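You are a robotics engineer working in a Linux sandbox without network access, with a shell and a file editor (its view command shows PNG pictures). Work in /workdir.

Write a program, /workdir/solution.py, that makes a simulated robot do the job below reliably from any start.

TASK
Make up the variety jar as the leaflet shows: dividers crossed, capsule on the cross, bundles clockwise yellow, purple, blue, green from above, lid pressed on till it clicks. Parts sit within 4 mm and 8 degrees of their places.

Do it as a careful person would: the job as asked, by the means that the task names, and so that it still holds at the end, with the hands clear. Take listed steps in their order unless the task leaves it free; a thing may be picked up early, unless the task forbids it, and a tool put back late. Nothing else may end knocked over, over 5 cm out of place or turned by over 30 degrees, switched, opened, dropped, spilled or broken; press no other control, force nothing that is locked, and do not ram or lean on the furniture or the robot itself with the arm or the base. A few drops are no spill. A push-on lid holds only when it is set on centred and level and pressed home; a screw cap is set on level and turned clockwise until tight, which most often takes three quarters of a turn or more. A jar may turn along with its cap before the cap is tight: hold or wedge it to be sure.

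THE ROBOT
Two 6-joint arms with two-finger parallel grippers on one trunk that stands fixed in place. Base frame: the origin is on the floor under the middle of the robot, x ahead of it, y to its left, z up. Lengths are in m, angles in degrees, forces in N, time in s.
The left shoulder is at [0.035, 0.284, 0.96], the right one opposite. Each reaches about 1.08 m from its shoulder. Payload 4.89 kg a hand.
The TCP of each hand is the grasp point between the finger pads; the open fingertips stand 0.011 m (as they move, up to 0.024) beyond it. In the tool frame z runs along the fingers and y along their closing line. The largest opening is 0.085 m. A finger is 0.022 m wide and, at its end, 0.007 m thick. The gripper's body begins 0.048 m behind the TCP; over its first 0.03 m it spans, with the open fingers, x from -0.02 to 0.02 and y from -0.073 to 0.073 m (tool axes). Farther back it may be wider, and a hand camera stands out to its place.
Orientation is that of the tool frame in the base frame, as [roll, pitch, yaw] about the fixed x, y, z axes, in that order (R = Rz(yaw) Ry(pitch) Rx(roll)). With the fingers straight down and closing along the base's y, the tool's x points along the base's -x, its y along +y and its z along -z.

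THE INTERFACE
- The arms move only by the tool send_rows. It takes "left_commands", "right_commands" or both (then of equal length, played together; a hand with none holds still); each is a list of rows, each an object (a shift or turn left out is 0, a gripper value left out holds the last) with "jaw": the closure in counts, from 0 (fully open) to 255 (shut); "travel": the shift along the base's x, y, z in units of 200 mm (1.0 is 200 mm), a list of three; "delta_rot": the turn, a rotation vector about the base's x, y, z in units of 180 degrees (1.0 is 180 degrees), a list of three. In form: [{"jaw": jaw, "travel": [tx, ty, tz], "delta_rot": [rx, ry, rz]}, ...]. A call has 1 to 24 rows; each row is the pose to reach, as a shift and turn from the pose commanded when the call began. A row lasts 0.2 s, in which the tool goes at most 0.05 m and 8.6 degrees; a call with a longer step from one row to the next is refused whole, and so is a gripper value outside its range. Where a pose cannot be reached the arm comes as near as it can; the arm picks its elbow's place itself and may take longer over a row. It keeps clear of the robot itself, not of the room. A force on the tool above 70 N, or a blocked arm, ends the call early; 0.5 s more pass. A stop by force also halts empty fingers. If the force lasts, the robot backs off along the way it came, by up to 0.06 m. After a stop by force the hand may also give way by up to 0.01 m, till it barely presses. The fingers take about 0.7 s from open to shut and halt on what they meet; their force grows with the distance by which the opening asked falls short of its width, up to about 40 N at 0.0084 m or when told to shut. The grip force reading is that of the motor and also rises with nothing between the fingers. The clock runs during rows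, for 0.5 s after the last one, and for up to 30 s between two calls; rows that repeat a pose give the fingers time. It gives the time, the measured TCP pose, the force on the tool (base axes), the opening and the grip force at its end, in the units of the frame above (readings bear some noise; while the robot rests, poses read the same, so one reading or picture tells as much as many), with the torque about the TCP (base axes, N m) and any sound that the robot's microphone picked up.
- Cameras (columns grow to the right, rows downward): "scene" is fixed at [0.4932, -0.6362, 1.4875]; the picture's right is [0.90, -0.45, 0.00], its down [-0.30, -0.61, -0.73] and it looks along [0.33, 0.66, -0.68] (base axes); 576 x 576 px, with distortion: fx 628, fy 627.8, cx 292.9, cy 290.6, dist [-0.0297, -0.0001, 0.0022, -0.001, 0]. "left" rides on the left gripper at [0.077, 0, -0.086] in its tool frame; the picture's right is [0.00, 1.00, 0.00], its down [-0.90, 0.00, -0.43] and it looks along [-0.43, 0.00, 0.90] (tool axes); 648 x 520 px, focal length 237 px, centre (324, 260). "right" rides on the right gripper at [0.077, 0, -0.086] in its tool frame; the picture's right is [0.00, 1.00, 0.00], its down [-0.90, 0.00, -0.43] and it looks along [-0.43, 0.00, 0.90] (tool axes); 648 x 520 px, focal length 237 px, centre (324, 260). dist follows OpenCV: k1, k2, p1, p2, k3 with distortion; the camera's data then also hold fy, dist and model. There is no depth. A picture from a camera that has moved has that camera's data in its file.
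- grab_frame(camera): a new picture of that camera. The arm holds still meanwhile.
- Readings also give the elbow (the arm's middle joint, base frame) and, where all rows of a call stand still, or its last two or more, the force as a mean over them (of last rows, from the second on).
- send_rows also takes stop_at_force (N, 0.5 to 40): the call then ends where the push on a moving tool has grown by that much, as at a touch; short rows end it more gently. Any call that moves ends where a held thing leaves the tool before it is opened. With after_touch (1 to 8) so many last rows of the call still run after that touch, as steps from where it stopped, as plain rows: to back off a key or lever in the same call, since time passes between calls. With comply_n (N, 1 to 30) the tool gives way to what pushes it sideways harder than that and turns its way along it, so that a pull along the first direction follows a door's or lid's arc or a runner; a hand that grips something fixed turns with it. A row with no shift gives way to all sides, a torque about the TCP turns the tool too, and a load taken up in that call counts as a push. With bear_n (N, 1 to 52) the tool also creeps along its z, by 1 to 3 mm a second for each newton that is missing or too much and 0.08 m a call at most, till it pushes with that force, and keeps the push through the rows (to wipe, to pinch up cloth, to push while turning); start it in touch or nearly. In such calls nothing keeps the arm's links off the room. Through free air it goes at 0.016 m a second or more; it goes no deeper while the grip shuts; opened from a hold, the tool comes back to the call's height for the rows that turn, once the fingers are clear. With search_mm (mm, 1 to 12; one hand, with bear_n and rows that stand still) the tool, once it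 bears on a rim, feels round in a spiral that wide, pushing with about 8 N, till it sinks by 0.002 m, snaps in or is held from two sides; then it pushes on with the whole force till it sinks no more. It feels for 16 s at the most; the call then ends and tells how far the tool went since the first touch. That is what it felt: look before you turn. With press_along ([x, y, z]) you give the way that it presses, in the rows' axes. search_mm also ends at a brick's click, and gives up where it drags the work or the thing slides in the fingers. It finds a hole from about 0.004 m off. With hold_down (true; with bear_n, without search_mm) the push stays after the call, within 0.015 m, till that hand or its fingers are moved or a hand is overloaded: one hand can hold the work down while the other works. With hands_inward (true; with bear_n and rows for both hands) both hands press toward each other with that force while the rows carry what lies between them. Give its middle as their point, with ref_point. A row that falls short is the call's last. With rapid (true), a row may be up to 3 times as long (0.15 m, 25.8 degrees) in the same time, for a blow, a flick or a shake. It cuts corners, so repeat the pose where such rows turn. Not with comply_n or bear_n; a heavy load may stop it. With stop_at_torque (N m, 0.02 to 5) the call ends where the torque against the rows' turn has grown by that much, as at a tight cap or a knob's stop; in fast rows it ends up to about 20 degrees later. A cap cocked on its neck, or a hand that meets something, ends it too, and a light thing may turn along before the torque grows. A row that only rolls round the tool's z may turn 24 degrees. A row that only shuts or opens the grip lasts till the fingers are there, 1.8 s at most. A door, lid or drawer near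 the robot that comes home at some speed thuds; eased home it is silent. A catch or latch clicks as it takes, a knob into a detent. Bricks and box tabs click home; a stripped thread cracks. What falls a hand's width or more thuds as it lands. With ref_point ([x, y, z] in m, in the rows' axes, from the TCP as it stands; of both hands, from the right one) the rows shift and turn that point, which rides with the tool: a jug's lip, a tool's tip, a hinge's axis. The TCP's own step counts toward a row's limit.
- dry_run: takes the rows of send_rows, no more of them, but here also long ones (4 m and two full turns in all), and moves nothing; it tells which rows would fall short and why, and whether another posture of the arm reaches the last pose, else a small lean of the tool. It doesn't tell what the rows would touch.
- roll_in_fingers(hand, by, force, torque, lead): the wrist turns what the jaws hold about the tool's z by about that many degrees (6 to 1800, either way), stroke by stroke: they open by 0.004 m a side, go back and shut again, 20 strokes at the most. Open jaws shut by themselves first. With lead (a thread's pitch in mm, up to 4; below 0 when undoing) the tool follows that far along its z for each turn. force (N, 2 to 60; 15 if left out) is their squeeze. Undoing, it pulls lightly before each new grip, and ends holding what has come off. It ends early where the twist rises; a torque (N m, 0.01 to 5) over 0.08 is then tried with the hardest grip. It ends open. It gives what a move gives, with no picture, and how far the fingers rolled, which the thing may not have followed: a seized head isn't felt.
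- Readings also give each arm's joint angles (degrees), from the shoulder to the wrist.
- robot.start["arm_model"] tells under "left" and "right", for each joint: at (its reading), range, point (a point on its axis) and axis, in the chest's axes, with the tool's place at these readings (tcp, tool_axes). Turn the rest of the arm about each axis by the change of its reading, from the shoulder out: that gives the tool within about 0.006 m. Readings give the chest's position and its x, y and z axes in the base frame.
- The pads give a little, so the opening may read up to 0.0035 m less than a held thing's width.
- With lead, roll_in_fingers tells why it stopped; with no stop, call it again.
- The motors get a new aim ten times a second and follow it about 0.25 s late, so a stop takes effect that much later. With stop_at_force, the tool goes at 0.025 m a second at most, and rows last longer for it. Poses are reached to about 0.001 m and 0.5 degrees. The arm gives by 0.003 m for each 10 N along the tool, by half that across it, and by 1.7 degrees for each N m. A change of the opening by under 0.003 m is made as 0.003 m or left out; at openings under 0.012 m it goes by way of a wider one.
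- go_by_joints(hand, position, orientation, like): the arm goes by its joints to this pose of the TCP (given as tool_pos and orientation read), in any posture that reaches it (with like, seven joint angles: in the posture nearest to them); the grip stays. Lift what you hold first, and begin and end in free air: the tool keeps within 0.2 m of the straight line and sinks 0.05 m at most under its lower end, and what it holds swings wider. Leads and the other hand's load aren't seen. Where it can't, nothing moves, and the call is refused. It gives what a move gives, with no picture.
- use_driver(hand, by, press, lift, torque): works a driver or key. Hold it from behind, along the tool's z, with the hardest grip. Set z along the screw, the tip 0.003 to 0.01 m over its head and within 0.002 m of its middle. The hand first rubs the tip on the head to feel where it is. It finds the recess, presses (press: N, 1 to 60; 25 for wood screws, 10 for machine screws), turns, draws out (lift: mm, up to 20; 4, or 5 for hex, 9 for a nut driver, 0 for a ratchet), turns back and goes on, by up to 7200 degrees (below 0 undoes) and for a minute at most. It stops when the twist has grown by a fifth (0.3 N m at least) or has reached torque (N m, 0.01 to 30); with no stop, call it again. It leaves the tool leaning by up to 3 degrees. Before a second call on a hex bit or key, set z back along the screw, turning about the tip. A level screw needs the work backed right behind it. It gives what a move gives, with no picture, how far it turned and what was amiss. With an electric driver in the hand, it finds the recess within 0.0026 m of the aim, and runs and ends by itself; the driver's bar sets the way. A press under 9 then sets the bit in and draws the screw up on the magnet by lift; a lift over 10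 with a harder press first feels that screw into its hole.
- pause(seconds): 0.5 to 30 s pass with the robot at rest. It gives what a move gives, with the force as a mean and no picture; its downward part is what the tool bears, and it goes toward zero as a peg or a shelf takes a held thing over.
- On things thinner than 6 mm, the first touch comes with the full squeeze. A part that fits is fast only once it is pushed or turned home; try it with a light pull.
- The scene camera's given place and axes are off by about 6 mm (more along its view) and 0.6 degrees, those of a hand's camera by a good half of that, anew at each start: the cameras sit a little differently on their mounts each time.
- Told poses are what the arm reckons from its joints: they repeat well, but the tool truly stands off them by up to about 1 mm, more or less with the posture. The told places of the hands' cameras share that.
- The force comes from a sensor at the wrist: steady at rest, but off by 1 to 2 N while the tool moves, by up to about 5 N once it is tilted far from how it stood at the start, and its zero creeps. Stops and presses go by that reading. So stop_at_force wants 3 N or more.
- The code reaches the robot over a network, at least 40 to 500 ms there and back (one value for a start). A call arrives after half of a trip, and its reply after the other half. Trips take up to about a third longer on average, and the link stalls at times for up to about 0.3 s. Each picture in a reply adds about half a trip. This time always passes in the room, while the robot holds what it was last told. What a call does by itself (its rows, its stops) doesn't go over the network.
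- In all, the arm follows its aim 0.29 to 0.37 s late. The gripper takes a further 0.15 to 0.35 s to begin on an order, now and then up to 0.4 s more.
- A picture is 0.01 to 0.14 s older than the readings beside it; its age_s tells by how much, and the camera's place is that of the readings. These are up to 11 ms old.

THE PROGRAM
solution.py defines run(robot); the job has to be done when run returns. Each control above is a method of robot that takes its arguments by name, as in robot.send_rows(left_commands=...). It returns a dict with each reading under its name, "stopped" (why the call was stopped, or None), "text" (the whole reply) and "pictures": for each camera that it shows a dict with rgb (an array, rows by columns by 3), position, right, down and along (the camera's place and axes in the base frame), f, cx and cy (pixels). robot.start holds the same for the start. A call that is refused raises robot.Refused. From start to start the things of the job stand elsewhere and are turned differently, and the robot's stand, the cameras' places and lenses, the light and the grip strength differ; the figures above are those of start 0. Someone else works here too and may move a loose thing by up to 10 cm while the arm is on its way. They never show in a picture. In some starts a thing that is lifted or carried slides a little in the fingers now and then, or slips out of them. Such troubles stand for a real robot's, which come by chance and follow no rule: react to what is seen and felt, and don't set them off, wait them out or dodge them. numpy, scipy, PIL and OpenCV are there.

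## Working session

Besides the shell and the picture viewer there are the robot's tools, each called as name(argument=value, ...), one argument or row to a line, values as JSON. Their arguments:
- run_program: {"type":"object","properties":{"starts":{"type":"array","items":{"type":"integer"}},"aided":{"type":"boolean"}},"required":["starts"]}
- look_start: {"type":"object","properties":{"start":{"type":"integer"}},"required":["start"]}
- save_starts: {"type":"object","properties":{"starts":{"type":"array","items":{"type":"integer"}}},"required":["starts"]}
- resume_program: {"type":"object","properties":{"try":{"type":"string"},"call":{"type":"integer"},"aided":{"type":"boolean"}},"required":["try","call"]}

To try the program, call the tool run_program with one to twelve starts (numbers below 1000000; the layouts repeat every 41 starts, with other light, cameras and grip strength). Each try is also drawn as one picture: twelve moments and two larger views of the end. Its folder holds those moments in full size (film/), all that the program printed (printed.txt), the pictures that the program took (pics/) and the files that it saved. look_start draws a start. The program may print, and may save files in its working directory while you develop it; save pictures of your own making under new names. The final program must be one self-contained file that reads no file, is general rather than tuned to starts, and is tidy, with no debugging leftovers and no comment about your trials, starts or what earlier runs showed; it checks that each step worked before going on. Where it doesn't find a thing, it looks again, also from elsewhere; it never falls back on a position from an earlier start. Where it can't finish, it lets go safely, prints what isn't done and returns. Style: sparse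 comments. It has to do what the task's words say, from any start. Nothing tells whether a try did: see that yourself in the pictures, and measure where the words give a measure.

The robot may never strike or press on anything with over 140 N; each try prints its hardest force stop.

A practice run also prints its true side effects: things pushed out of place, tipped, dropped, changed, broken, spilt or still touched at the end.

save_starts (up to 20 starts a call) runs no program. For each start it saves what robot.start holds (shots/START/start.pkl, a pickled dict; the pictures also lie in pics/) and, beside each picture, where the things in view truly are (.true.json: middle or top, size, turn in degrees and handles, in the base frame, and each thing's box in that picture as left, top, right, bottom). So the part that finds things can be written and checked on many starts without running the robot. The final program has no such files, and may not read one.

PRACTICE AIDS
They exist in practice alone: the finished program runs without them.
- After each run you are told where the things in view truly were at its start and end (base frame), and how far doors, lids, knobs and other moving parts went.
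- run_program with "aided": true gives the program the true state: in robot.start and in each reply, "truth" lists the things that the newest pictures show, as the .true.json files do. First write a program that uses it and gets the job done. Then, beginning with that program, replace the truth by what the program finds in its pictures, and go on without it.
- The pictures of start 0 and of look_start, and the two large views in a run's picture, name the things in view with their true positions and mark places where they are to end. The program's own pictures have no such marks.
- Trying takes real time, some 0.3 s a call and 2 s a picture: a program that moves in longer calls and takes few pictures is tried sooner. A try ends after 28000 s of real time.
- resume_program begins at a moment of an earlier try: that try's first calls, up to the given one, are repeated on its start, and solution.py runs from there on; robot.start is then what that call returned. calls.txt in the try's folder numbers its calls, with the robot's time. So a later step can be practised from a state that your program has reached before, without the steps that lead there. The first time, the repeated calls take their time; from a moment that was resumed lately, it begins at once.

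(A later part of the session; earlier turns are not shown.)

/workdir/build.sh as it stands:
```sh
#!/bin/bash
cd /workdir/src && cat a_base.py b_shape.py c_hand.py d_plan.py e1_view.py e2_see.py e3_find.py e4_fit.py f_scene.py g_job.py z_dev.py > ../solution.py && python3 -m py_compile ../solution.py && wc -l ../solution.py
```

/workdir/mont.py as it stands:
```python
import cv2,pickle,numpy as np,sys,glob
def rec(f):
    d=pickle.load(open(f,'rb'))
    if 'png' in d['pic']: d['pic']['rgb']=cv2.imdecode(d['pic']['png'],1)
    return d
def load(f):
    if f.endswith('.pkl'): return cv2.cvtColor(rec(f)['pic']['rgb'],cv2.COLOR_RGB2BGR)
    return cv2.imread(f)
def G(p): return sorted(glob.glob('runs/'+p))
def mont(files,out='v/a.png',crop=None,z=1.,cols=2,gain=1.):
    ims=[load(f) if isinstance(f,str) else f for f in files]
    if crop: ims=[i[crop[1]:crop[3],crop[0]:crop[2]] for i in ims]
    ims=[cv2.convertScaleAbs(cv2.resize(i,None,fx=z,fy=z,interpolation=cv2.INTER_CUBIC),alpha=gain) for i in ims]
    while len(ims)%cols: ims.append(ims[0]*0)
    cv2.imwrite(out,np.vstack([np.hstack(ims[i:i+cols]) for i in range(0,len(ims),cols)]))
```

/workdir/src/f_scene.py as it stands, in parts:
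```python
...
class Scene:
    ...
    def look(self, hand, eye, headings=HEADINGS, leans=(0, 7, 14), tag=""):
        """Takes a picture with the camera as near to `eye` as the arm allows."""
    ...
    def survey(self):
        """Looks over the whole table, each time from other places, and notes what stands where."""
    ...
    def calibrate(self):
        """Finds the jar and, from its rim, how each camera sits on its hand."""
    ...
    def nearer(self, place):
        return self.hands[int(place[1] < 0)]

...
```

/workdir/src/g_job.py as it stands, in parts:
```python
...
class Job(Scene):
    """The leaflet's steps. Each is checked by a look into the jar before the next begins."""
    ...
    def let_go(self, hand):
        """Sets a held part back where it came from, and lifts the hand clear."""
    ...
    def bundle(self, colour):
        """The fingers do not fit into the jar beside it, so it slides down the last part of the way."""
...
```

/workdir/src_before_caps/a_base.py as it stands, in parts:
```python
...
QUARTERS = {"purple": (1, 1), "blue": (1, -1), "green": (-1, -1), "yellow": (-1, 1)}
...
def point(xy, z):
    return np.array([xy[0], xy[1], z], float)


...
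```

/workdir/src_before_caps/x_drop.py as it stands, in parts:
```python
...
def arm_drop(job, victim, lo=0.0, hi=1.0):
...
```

View /workdir/runs/089_start210/film.png

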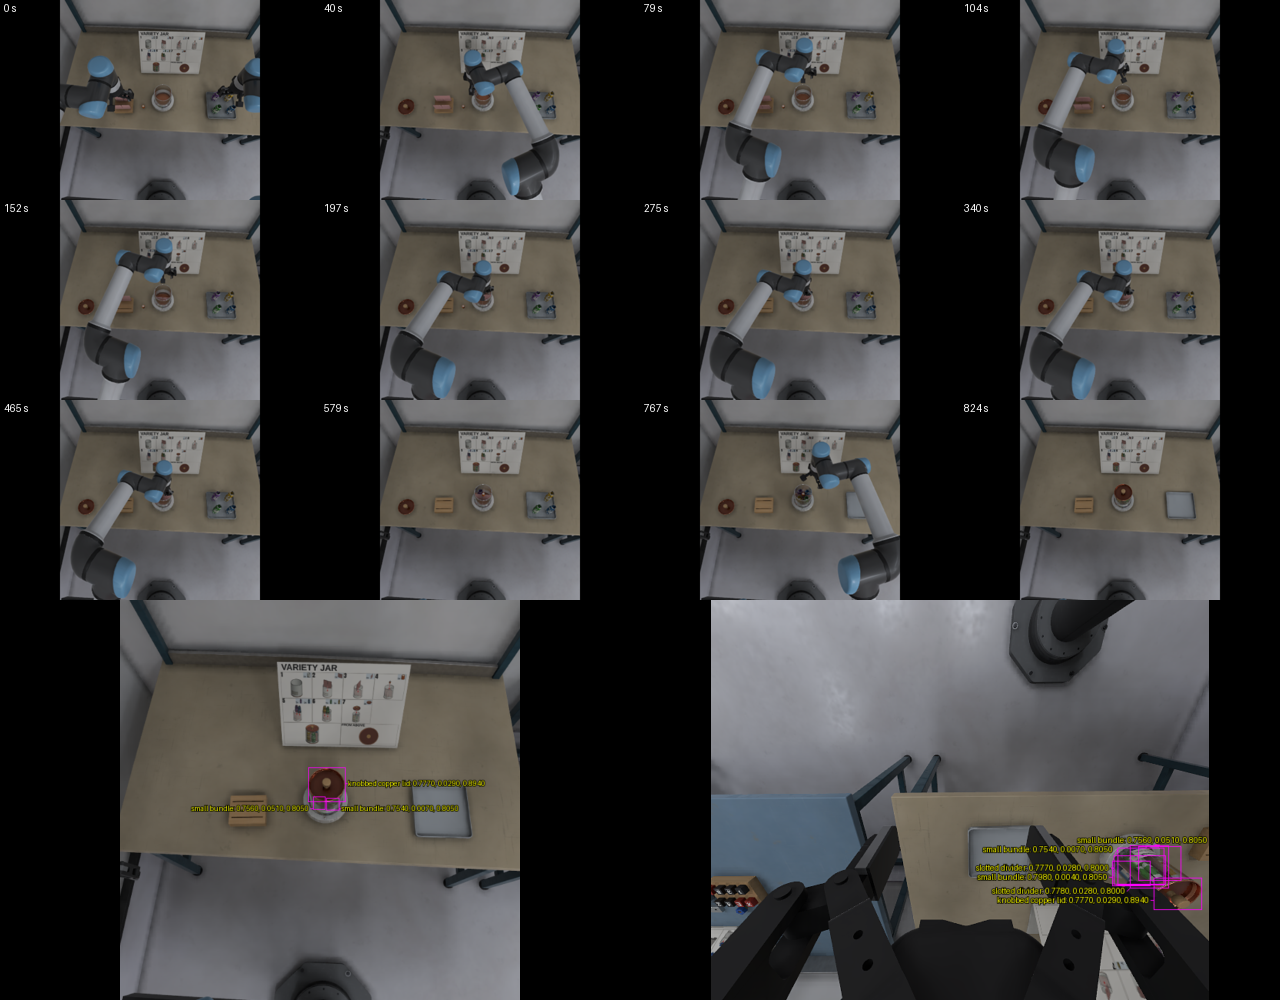

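```bash
cd /workdir && grep -n grab_frame runs/089_start210/calls.txt | awk '{printf "%s@%s ", $1,$2}'; echo; ls runs/089_start210/pics/*.png | sed 's/.*\///' | tr '\n' ' '; cat runs/089_start210/printed.txt; cat offl.py
```

```text
3:3@5.0 5:5@7.8 8:8@15.1 10:10@17.9 12:12@34.7 14:14@36.7 16:16@39.9 18:18@43.1 20:20@46.4 23:23@58.5 25:25@60.5 27:27@63.8 29:29@67.0 31:31@70.3 33:33@75.0 35:35@79.5 37:37@83.4 40:40@91.7 42:42@93.4 45:45@97.2 49:49@104.2 51:51@109.0 53:53@111.9 56:56@120.5 58:58@122.3 61:61@126.0 72:72@152.5 74:74@160.1 77:77@167.8 79:79@169.2 82:82@173.3 100:100@204.4 102:102@207.9 104:104@212.3 107:107@220.9 109:109@223.6 112:112@227.3 117:117@237.1 203:203@333.1 289:289@429.7 364:364@515.3 367:367@519.9 370:370@531.1 372:372@536.2 375:375@541.4 377:377@543.7 380:380@547.6 391:391@567.5 400:400@596.6 403:403@606.3 406:406@618.9 408:408@624.2 411:411@629.1 413:413@631.4 416:416@636.0 427:427@657.3 430:430@666.6 432:432@676.9 435:435@682.6 437:437@684.9 440:440@689.0 451:451@709.1 454:454@717.7 456:456@725.7 459:459@730.7 461:461@733.0 464:464@737.0 475:475@758.3 478:478@768.3 481:481@781.9 483:483@786.0 486:486@793.7 488:488@796.1 491:491@800.1 502:502@819.5 
000_left.png 000_right.png 000_scene.png 003_left.png 006_left.png 010_right.png 012_right.png 015_right.png 017_right.png 020_right.png 022_right.png 025_right.png 030_left.png 032_left.png 035_left.png 037_left.png 040_left.png 042_left.png 045_left.png 047_left.png 051_left.png 053_left.png 057_left.png 063_left.png 065_left.png 068_left.png 072_left.png 074_left.png 077_left.png 092_left.png 094_left.png 098_left.png 100_left.png 104_left.png 124_left.png 127_left.png 129_left.png 133_left.png 135_left.png 138_left.png 144_left.png 236_left.png 327_left.png 405_left.png 409_left.png 412_right.png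 414_right.png 417_right.png 419_right.png 423_right.png 434_right.png 444_left.png 447_left.png 451_right.png 453_right.png 456_right.png 458_right.png 461_right.png 473_right.png 476_right.png 478_right.png 481_right.png 484_right.png 487_right.png 498_right.png 501_right.png 504_right.png 507_right.png 509_right.png 512_right.png 523_right.png 527_right.png 530_left.png 532_left.png 535_left.png 537_left.png 540_left.png 552_left.png slot-up divider: it slipped out of the fingers
from dev import *
CR=np.array([[0,1,0],[-0.9,0,-0.43],[-0.43,0,0.9]]).T; CR=CR/np.linalg.norm(CR,axis=0)
def pview(f,hand,gap=FULL_GAP):
    pic=json.load(open(f[:-4]+'.json')); pic['rgb']=cv2.cvtColor(cv2.imread(f),cv2.COLOR_BGR2RGB)
    A=np.array([pic['right'],pic['down'],pic['along']]).T
    hand.axes=A@CR.T; hand.position=np.array(pic['position'])-hand.axes@CAMERA; hand.gap=gap
    v=View(pic,hand); v.f=f; return v
def hands(): return {k:types.SimpleNamespace(side=k,mount=np.zeros(6),table_colour=None) for k in ('left','right')}
def pics(d): return [x for x in G(d+'/pics/*.png') if '/000' not in x]
TABLE_CELLS = grid((0.58, 1.1), (-0.68, 0.68), 0.004).reshape(-1, 2)
```

```bash
cd /workdir && python3 - <<'E'
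from mont import *
d='runs/089_start210/pics/'
mont([d+f'{n}_left.png' for n in ('127','129','133','135','138','144','236','327','405','409')],crop=(204,120,444,360),z=1.6,cols=4,gain=1.3)
E
```

```text
(no output)
```

View /workdir/v/a.png

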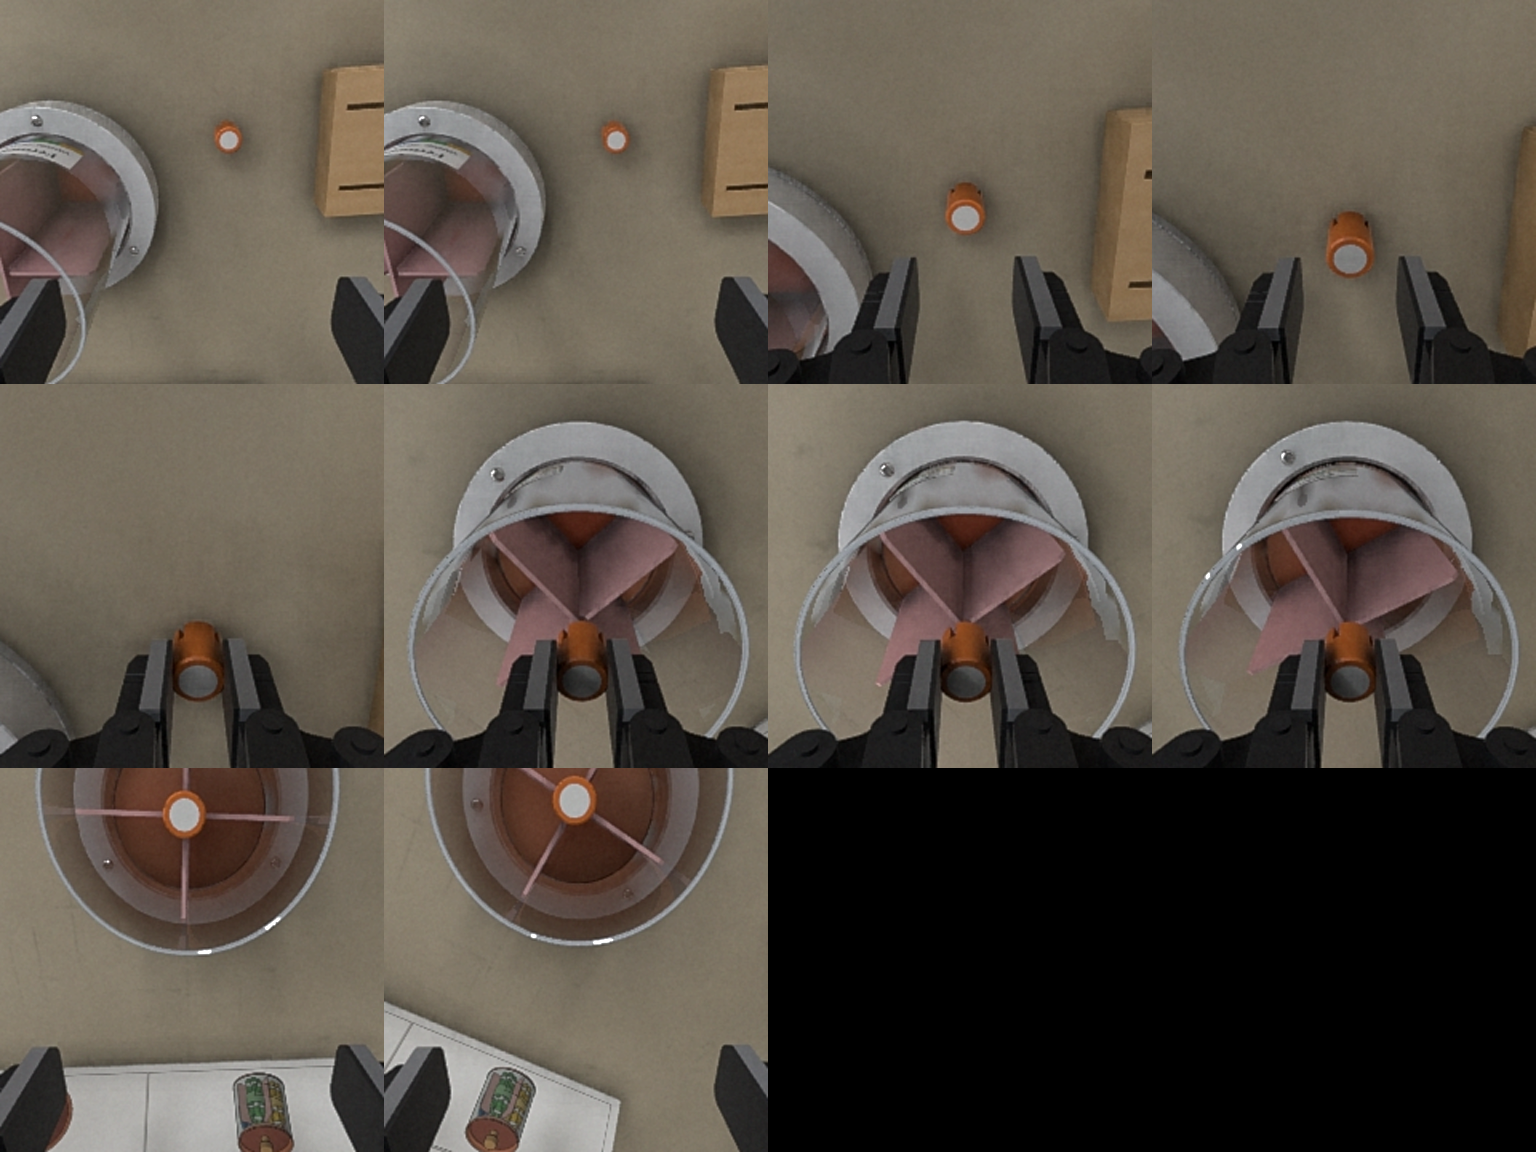

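```bash
cd /workdir && ./build.sh; cat src/z_dev.py; cat tl.py; cat cn.sh
```

```text
1598 ../solution.py
import pickle as _pk
_n = [0]
np.set_printoptions(precision=3, suppress=True)
def NOTE(*a): print(*a, end="; ")
def LOG(hand, reply, pose, options):
    s = reply["stopped"]
    if s and "changed by as much" not in str(s) and (hand.held or "left the tool" not in s): print("   !", hand.side, s[:62], hand.position, hand.gap, "t", reply["t"])
    if reply.get("heard") and "snap" not in str(reply["heard"]): print("   heard", reply["heard"], reply["t"])
def SAVE(hand, o, tag):
    _n[0] += 1
    pic = dict(o["pictures"][hand.side]); pic["png"] = cv2.imencode(".png", pic.pop("rgb"))[1]
    _pk.dump(dict(pic=pic, p=hand.position, R=hand.axes, gap=hand.gap, side=hand.side, mount=hand.mount, tc=hand.table_colour, truth=o.get("truth")), open(f"{_n[0]:03d}_{hand.side}_{tag.replace(' divider', '')}.pkl", "wb"))
from dev import *
def tl(d,keys=('slotted','variety','capsule'),lo=0,hi=999):
    last={}
    for f in G(d+'/*.pkl')[lo:hi]:
        r=pickle.load(open(f,'rb')); out=[]
        for t in r['truth']:
            if any(k in t['name'] for k in keys):
                s='%s%s y%.0f t%d'%(t['name'][:4]+('U' if t['tilt']<90 else 'D'),np.round(np.array(t['centre'])*1000).astype(int),t['yaw'],t['tilt'])
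                if s not in last: out.append(s); last[s]=1
        if out: print(f.split('/')[-1][:-4],*out,sep=' | ')
if __name__=='__main__': tl(sys.argv[1],tuple(sys.argv[2].split(',')) if len(sys.argv)>2 else ('slotted','variety','capsule'))
#!/bin/bash
# call number of the n-th saved picture
grep grab_frame runs/$1/calls.txt | sed -n "$2p"
```

run_program(
  starts=[210],
  aided=true,
)

```text
start 210: the program ran to its end; ended at 604 s after 309 calls; force stops 0; side effects: none; picture: runs/090_start210/film.png
truly, at the start (base frame, m): slotted divider middle [0.696, 0.285, 0.798], turned -86.0 degrees; slotted divider middle [0.756, 0.289, 0.798], turned -86.0 degrees; drying capsule middle [0.724, 0.158, 0.752], turned 40.0 degrees; small bundle middle [0.808, -0.409, 0.799], turned -104.0 degrees; small bundle middle [0.716, -0.321, 0.799], turned -92.0 degrees; small bundle middle [0.718, -0.411, 0.799], turned -80.0 degrees; small bundle middle [0.806, -0.319, 0.799], turned -68.0 degrees; knobbed copper lid middle [0.705, 0.542, 0.757], turned 148.0 degrees; bundle tray middle [0.762, -0.365, 0.748], turned -89.0 degrees; divider stand middle [0.726, 0.287, 0.755], turned -86.0 degrees; variety jar middle [0.775, 0.03, 0.817], turned -90.0 degrees
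truly, at the end (base frame, m): slotted divider middle [0.774, 0.029, 0.8], turned 91.0 degrees; slotted divider middle [0.774, 0.029, 0.8], turned 1.0 degrees; drying capsule middle [0.774, 0.029, 0.854], turned 2.0 degrees; small bundle middle [0.84, -0.311, 0.77], turned 169.0 degrees; small bundle middle [0.752, 0.007, 0.805], turned -93.0 degrees; small bundle middle [0.797, 0.006, 0.805], turned -79.0 degrees; small bundle middle [0.796, 0.051, 0.805], turned -2.0 degrees; knobbed copper lid middle [0.705, 0.542, 0.757], turned 148.0 degrees
mesh 4; peck 0 [-1.1  0. ] slide 1 sunk 10.1;    ! right stopped in row 14 (right hand): the held thing left the tool;  [ 0.771 -0.105  1.025] 0.0 t 421.9
   heard thud 421.9
yellow: it slipped out of the fingers
yellow: the fingers missed it
yellow: it has moved
yellow: the fingers missed it
yellow: it has moved
yellow: it has moved
yellow: it has moved
yellow: the fingers missed it
Stopped (too many attempts). Not done: yellow, lid
```

```bash
cd /workdir && grep -l "slipped\|left the tool" runs/*/printed.txt | while read f; do echo "$f: $(grep -ho '[a-z-]* *[a-z]*: it slipped' $f | tr '\n' ' ')"; done; ls -d runs/* | wc -l; python3 tl.py 090_start210 bundle | tail -20
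```

```text
runs/017_start0/printed.txt: 
runs/017_start3/printed.txt: 
runs/017_start7/printed.txt: 
runs/020_start10/printed.txt: 
runs/020_start8/printed.txt: 
runs/021_start1/printed.txt: slot-up divider: it slipped slot-up divider: it slipped 
runs/022_start1/printed.txt: 
runs/024_start9/printed.txt: slot-down divider: it slipped 
runs/027_start7/printed.txt: lid: it slipped 
runs/027_start9/printed.txt: slot-down divider: it slipped 
runs/028_start11/printed.txt: 
runs/029_start11/printed.txt: 
runs/033_start19/printed.txt: slot-down divider: it slipped 
runs/033_start56/printed.txt: lid: it slipped 
runs/037_start45/printed.txt: lid: it slipped 
runs/057_start58/printed.txt: capsule: it slipped 
runs/057_start60/printed.txt: slot-up divider: it slipped 
runs/070_start24/printed.txt: slot-down divider: it slipped 
runs/070_start27/printed.txt: slot-up divider: it slipped slot-up divider: it slipped 
runs/073_start130/printed.txt: 
runs/073_start131/printed.txt: 
runs/073_start132/printed.txt: 
runs/073_start133/printed.txt: 
runs/073_start134/printed.txt: 
runs/073_start135/printed.txt: 
runs/073_start136/printed.txt: 
runs/073_start137/printed.txt: 
runs/073_start138/printed.txt: 
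runs/073_start139/printed.txt: 
runs/073_start140/printed.txt: 
runs/073_start141/printed.txt: 
runs/074_start142/printed.txt: 
runs/074_start143/printed.txt: slot-up divider: it slipped 
runs/074_start144/printed.txt: 
runs/074_start145/printed.txt: 
runs/074_start146/printed.txt: 
runs/074_start147/printed.txt: 
runs/074_start148/printed.txt: 
runs/074_start149/printed.txt: 
runs/074_start150/printed.txt: 
runs/074_start151/printed.txt: 
runs/078_start130/printed.txt: slot-up divider: it slipped 
runs/078_start131/printed.txt: slot-up divider: it slipped 
runs/078_start133/printed.txt: slot-up divider: it slipped 
runs/078_start134/printed.txt: slot-up divider: it slipped 
runs/078_start135/printed.txt: slot-up divider: it slipped 
runs/078_start136/printed.txt: slot-up divider: it slipped 
runs/078_start137/printed.txt: slot-up divider: it slipped 
runs/078_start138/printed.txt: slot-up divider: it slipped 
runs/078_start139/printed.txt: slot-up divider: it slipped 
runs/078_start140/printed.txt: slot-up divider: it slipped slot-up divider: it slipped slot-up divider: it slipped 
runs/078_start141/printed.txt: slot-up divider: it slipped 
runs/079_start131/printed.txt: slot-up divider: it slipped 
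runs/079_start133/printed.txt: slot-up divider: it slipped 
runs/079_start135/printed.txt: slot-up divider: it slipped 
runs/079_start136/printed.txt: slot-up divider: it slipped 
runs/079_start137/printed.txt: slot-up divider: it slipped 
runs/079_start138/printed.txt: slot-up divider: it slipped 
runs/079_start139/printed.txt: slot-up divider: it slipped 
runs/080_start61/printed.txt: slot-down divider: it slipped 
runs/080_start62/printed.txt: slot-down divider: it slipped 
runs/080_start63/printed.txt: slot-down divider: it slipped 
runs/080_start64/printed.txt: slot-down divider: it slipped 
runs/080_start65/printed.txt: slot-down divider: it slipped 
runs/080_start66/printed.txt: slot-down divider: it slipped slot-down divider: it slipped 
runs/080_start67/printed.txt: slot-down divider: it slipped 
runs/080_start68/printed.txt: slot-down divider: it slipped 
runs/081_start102/printed.txt: slot-down divider: it slipped 
runs/081_start103/printed.txt: slot-down divider: it slipped 
runs/081_start62/printed.txt: slot-down divider: it slipped 
runs/081_start63/printed.txt: slot-down divider: it slipped 
runs/081_start64/printed.txt: slot-down divider: it slipped 
runs/081_start68/printed.txt: slot-down divider: it slipped 
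runs/081_start69/printed.txt: slot-down divider: it slipped 
runs/081_start70/printed.txt: slot-down divider: it slipped 
runs/082_start109/printed.txt: slot-up divider: it slipped 
runs/082_start152/printed.txt: slot-up divider: it slipped slot-up divider: it slipped 
runs/082_start164/printed.txt: slot-up divider: it slipped slot-down divider: it slipped 
runs/083_start170/printed.txt: lid: it slipped 
runs/085_start39/printed.txt: slot-down divider: it slipped 
runs/086_start160/printed.txt: capsule: it slipped 
runs/087_start160/printed.txt: capsule: it slipped 
runs/087_start72/printed.txt: slot-up divider: it slipped 
runs/087_start73/printed.txt: slot-down divider: it slipped 
runs/088_start142/printed.txt:  capsule: it slipped 
runs/088_start144/printed.txt: slot-down divider: it slipped  capsule: it slipped 
runs/088_start145/printed.txt:  capsule: it slipped 
runs/088_start146/printed.txt:  capsule: it slipped 
runs/088_start147/printed.txt:  capsule: it slipped 
runs/088_start148/printed.txt:  capsule: it slipped 
runs/089_start210/printed.txt: slot-up divider: it slipped 
runs/090_start210/printed.txt: yellow: it slipped 
311
001_left_survey | smalU[ 808 -409  799] y-104 t0 | smalU[ 716 -321  799] y-92 t0 | smalU[ 718 -411  799] y-80 t0 | smalU[ 806 -319  799] y-68 t0
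003_right_survey | bundU[ 762 -365  748] y-89 t0
041_right_grip_purple | smalU[ 806 -319  799] y-68 t1
042_right_over | smalU[796  51 963] y-5 t0
043_right_inside | smalU[796  51 805] y-2 t0
048_right_grip_blue | smalU[ 718 -411  799] y-80 t1
049_right_over | smalU[796   6 962] y-79 t0
050_right_inside | smalU[797   6 805] y-79 t0
056_right_over | smalU[752   7 964] y-92 t0
057_right_inside | smalU[752   7 805] y-93 t0
062_right_grip_yellow | smalU[ 808 -410  799] y-104 t1
063_right_inside | smalD[ 840 -311  770] y169 t97
```

View /workdir/runs/090_start210/film.png

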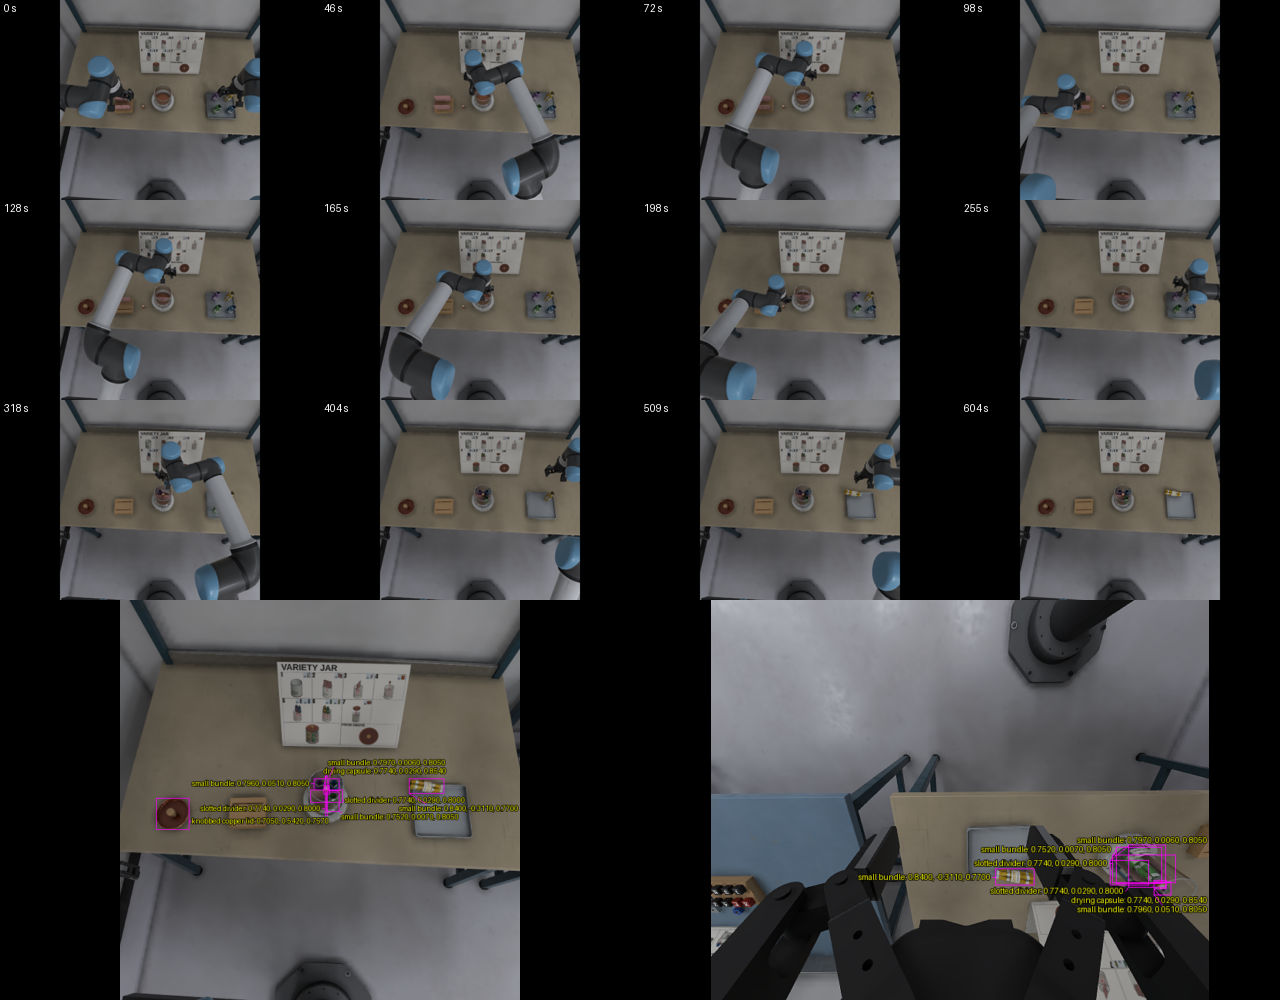

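```bash
cd /workdir && cat src/x_drop.py src/x_fall2.py xb.sh build.sh; ls runs/090_start210/*.pkl | tail -42 | sed 's/.*\///' | tr '\n' ' '; python3 - <<'E'
from mont import *
fs=G('090_start210/*.pkl')
sel=[f for f in fs if int(f.split('/')[-1][:3]) in (59,62,66,67,68,69)]
print(sel)
mont(sel,crop=(124,40,524,400),z=1.2,cols=3,gain=1.2)
E
```

```text
# Practice only: lets a part go on its way, as a slip would.
def arm_drop(job, victim, lo=0.0, hi=1.0):
    seed = int(job.robot.start["pictures"]["scene"]["rgb"].astype(np.int64).sum() % 100000)
    rng = np.random.default_rng(seed)
    frac, state = rng.uniform(lo, hi), {"done": False, "name": None}
    send, take = Hand.send, job.take
    def take2(name, *a, **k):
        r = take(name, *a, **k); state["name"] = name; state["from"] = r[0].hand.position[:2].copy(); return r
    job.take = take2
    def send2(hand, poses, gap=None, **options):
        if hand.held and not state["done"] and state["name"] == victim:
            total = np.linalg.norm(job.jar - state["from"])
            for k, (p, r) in enumerate(poses):
                if np.linalg.norm(p[:2] - state["from"]) > min(frac * total, total - 0.012) or k == len(poses) - 1 and np.linalg.norm(p[:2] - job.jar) < 0.03:
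                    state["done"] = True
                    jaw = int(255 * (1 - (hand.gap + 0.006) / FULL_GAP))
                    rows = [{"travel": ((p - hand.aim) / 0.2).tolist(), "delta_rot": (Rotation.from_matrix(r @ hand.aim_axes.T).as_rotvec() / np.pi).tolist(),
                             **({"jaw": jaw} if i >= k - 1 else {})} for i, (p, r) in enumerate(poses[:k + 2])]
                    job.robot.send_rows(**{hand.side + "_commands": rows})
                    reply = job.robot.send_rows(**{hand.side + "_commands": [{"jaw": jaw}] * 3})
                    reply = job.robot.send_rows(**{hand.side + "_commands": [{"jaw": 255}]})
                    hand.read(reply); hand.aim, hand.aim_axes, hand.held = hand.position, hand.axes, 0.0
                    print("DROP %.2f" % frac, end="; ")
                    raise Trouble("it slipped out of the fingers")
        return send(hand, poses, gap, **options)
    Hand.send = send2
    return state

def steps_of(job):
    return {FIRST: job.first_divider, SECOND: job.second_divider, "capsule": job.capsule,
            **{colour: partial(job.bundle, colour) for colour in QUARTERS}, "lid": job.lid}

def show(job, key):
    T = {}
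    for cam in ("left", "right", "scene"):
        for t in job.robot.grab_frame(camera=cam)["truth"]:
            if key in t["name"]: T[tuple(t["centre"])] = t
    print([(np.round(np.array(t["centre"]) * 1000).astype(int).tolist(), t["tilt"], t["yaw"]) for t in T.values()])
def drop_run(robot, victim, upto):
    job = Job(robot)
    job.calibrate()
    arm_drop(job, victim)
    try:
        for name, step in list(steps_of(job).items())[:upto]:
            job.place(name, step)
            print("PLACED", name)
    except Trouble as t:
        print("FAILED", t)
#!/bin/bash
cd /workdir && ./build.sh >/dev/null && cat src/x_exp.py - >> solution.py
#!/bin/bash
cd /workdir/src && cat a_base.py b_shape.py c_hand.py d_plan.py e1_view.py e2_see.py e3_find.py e4_fit.py f_scene.py g_job.py z_dev.py > ../solution.py && python3 -m py_compile ../solution.py && wc -l ../solution.py
058_right_inside.pkl 059_right_top_yellow.pkl 060_right_pre_yellow.pkl 061_right_pre_yellow.pkl 062_right_grip_yellow.pkl 063_right_inside.pkl 064_right_survey.pkl 065_right_survey.pkl 066_left_survey.pkl 067_left_survey.pkl 068_right_top_yellow.pkl 069_right_top_yellow.pkl 070_right_top_yellow.pkl 071_right_pre_yellow.pkl 072_right_pre_yellow.pkl 073_right_inside.pkl 074_right_top_yellow.pkl 075_right_top_yellow.pkl 076_right_pre_yellow.pkl 077_right_pre_yellow.pkl 078_right_inside.pkl 079_right_top_yellow.pkl 080_right_pre_yellow.pkl 081_right_pre_yellow.pkl 082_right_inside.pkl 083_right_top_yellow.pkl 084_right_top_yellow.pkl 085_right_pre_yellow.pkl 086_right_pre_yellow.pkl 087_right_inside.pkl 088_right_top_yellow.pkl 089_right_pre_yellow.pkl 090_right_pre_yellow.pkl 091_right_inside.pkl 092_right_top_yellow.pkl 093_right_top_yellow.pkl 094_right_pre_yellow.pkl 095_right_pre_yellow.pkl 096_right_inside.pkl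 097_right_top_yellow.pkl 098_right_pre_yellow.pkl 099_right_pre_yellow.pkl ['runs/090_start210/059_right_top_yellow.pkl', 'runs/090_start210/062_right_grip_yellow.pkl', 'runs/090_start210/066_left_survey.pkl', 'runs/090_start210/067_left_survey.pkl', 'runs/090_start210/068_right_top_yellow.pkl', 'runs/090_start210/069_right_top_yellow.pkl']
```

View /workdir/v/a.png

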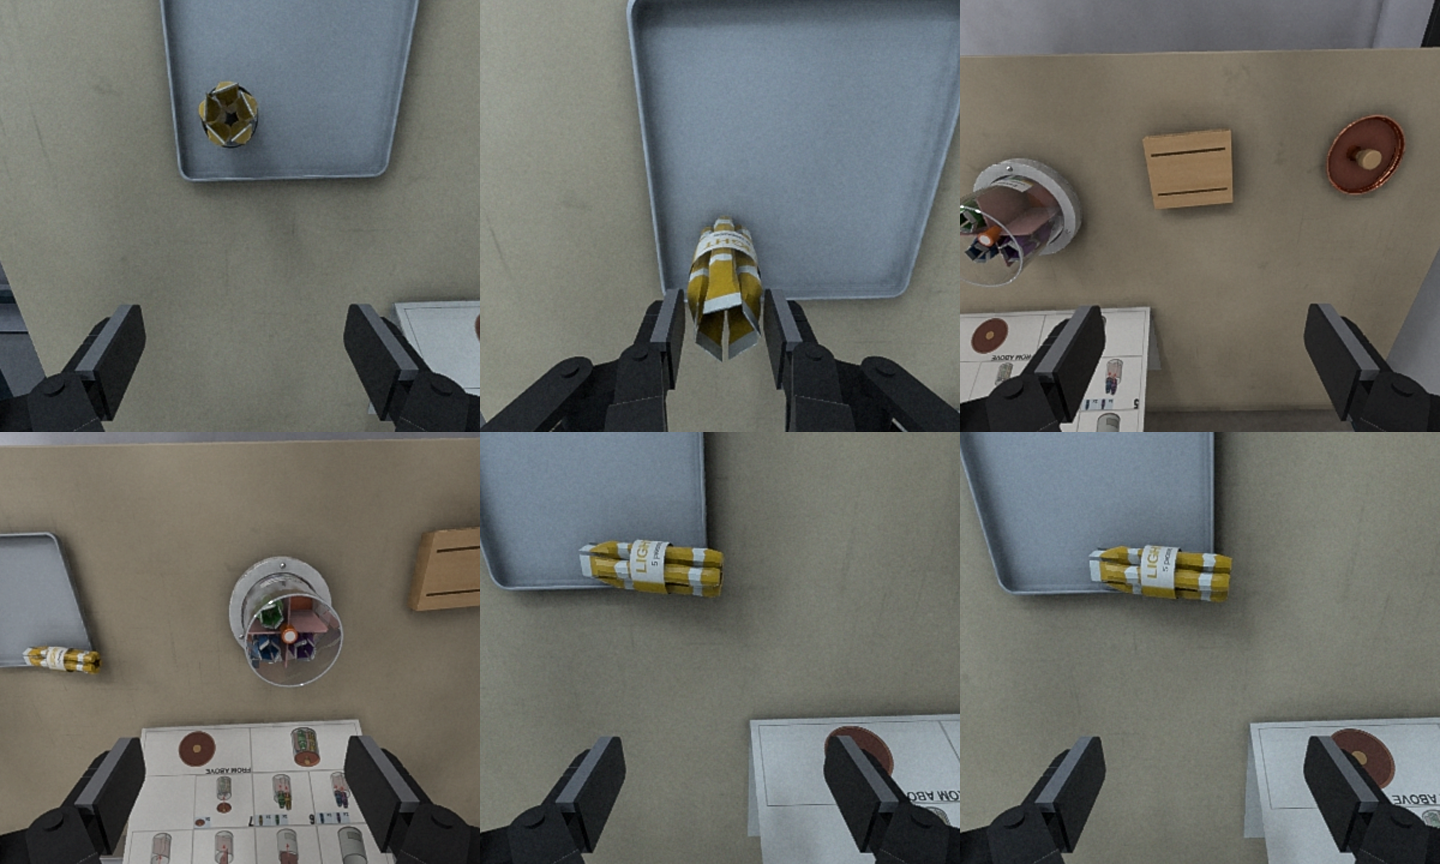

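```bash
cd /workdir && cp -r src src_before_bundle && cat > src/x_bun.py <<'E'
def bundle_drop(robot, hi=0.85):
    job = Job(robot)
    job.calibrate()
    seed = int(robot.start["pictures"]["scene"]["rgb"].astype(np.int64).sum() % 97)
    names = list(QUARTERS); name = names[seed % 4]
    job.quarter = lambda colour, hand: job.jar + 0.022 * np.array(QUARTERS[colour])
    arm_drop(job, name, 0.0, hi)
    try:
        job.bundle(name)
    except Trouble as t:
        print(name, t, end="; ")
    job.let_go(job.out[0])
    return job, name

def fallen_truth(job):
    T = {}
    for cam in ("left", "right", "scene"):
        for t in job.robot.grab_frame(camera=cam)["truth"]:
            if "small bundle" in t["name"]: T[tuple(t["centre"])] = t
    return list(T.values())
E
./xb.sh < <(cat src/x_drop.py src/x_bun.py; cat <<'E'
def run(robot):
    job, name = bundle_drop(robot)
    job.survey()
    T = fallen_truth(job)
    print(len(T), [(np.round(np.array(t["centre"]) * 1000).astype(int).tolist(), t["tilt"], t["yaw"]) for t in T if t["tilt"] > 5 or t["centre"][2] < 0.797])
    for t in T:
        if t["tilt"] > 5 or t["centre"][2] < 0.797:
            spot = np.array(t["centre"][:2])
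            for aside in ([0, 0], [-0.1, 0.03]):
                with suppress(Trouble):
                    job.look(job.nearer(spot), point(spot + aside, 1.025), tag="lying_" + name)
E
)
```

```text
(no output)
```

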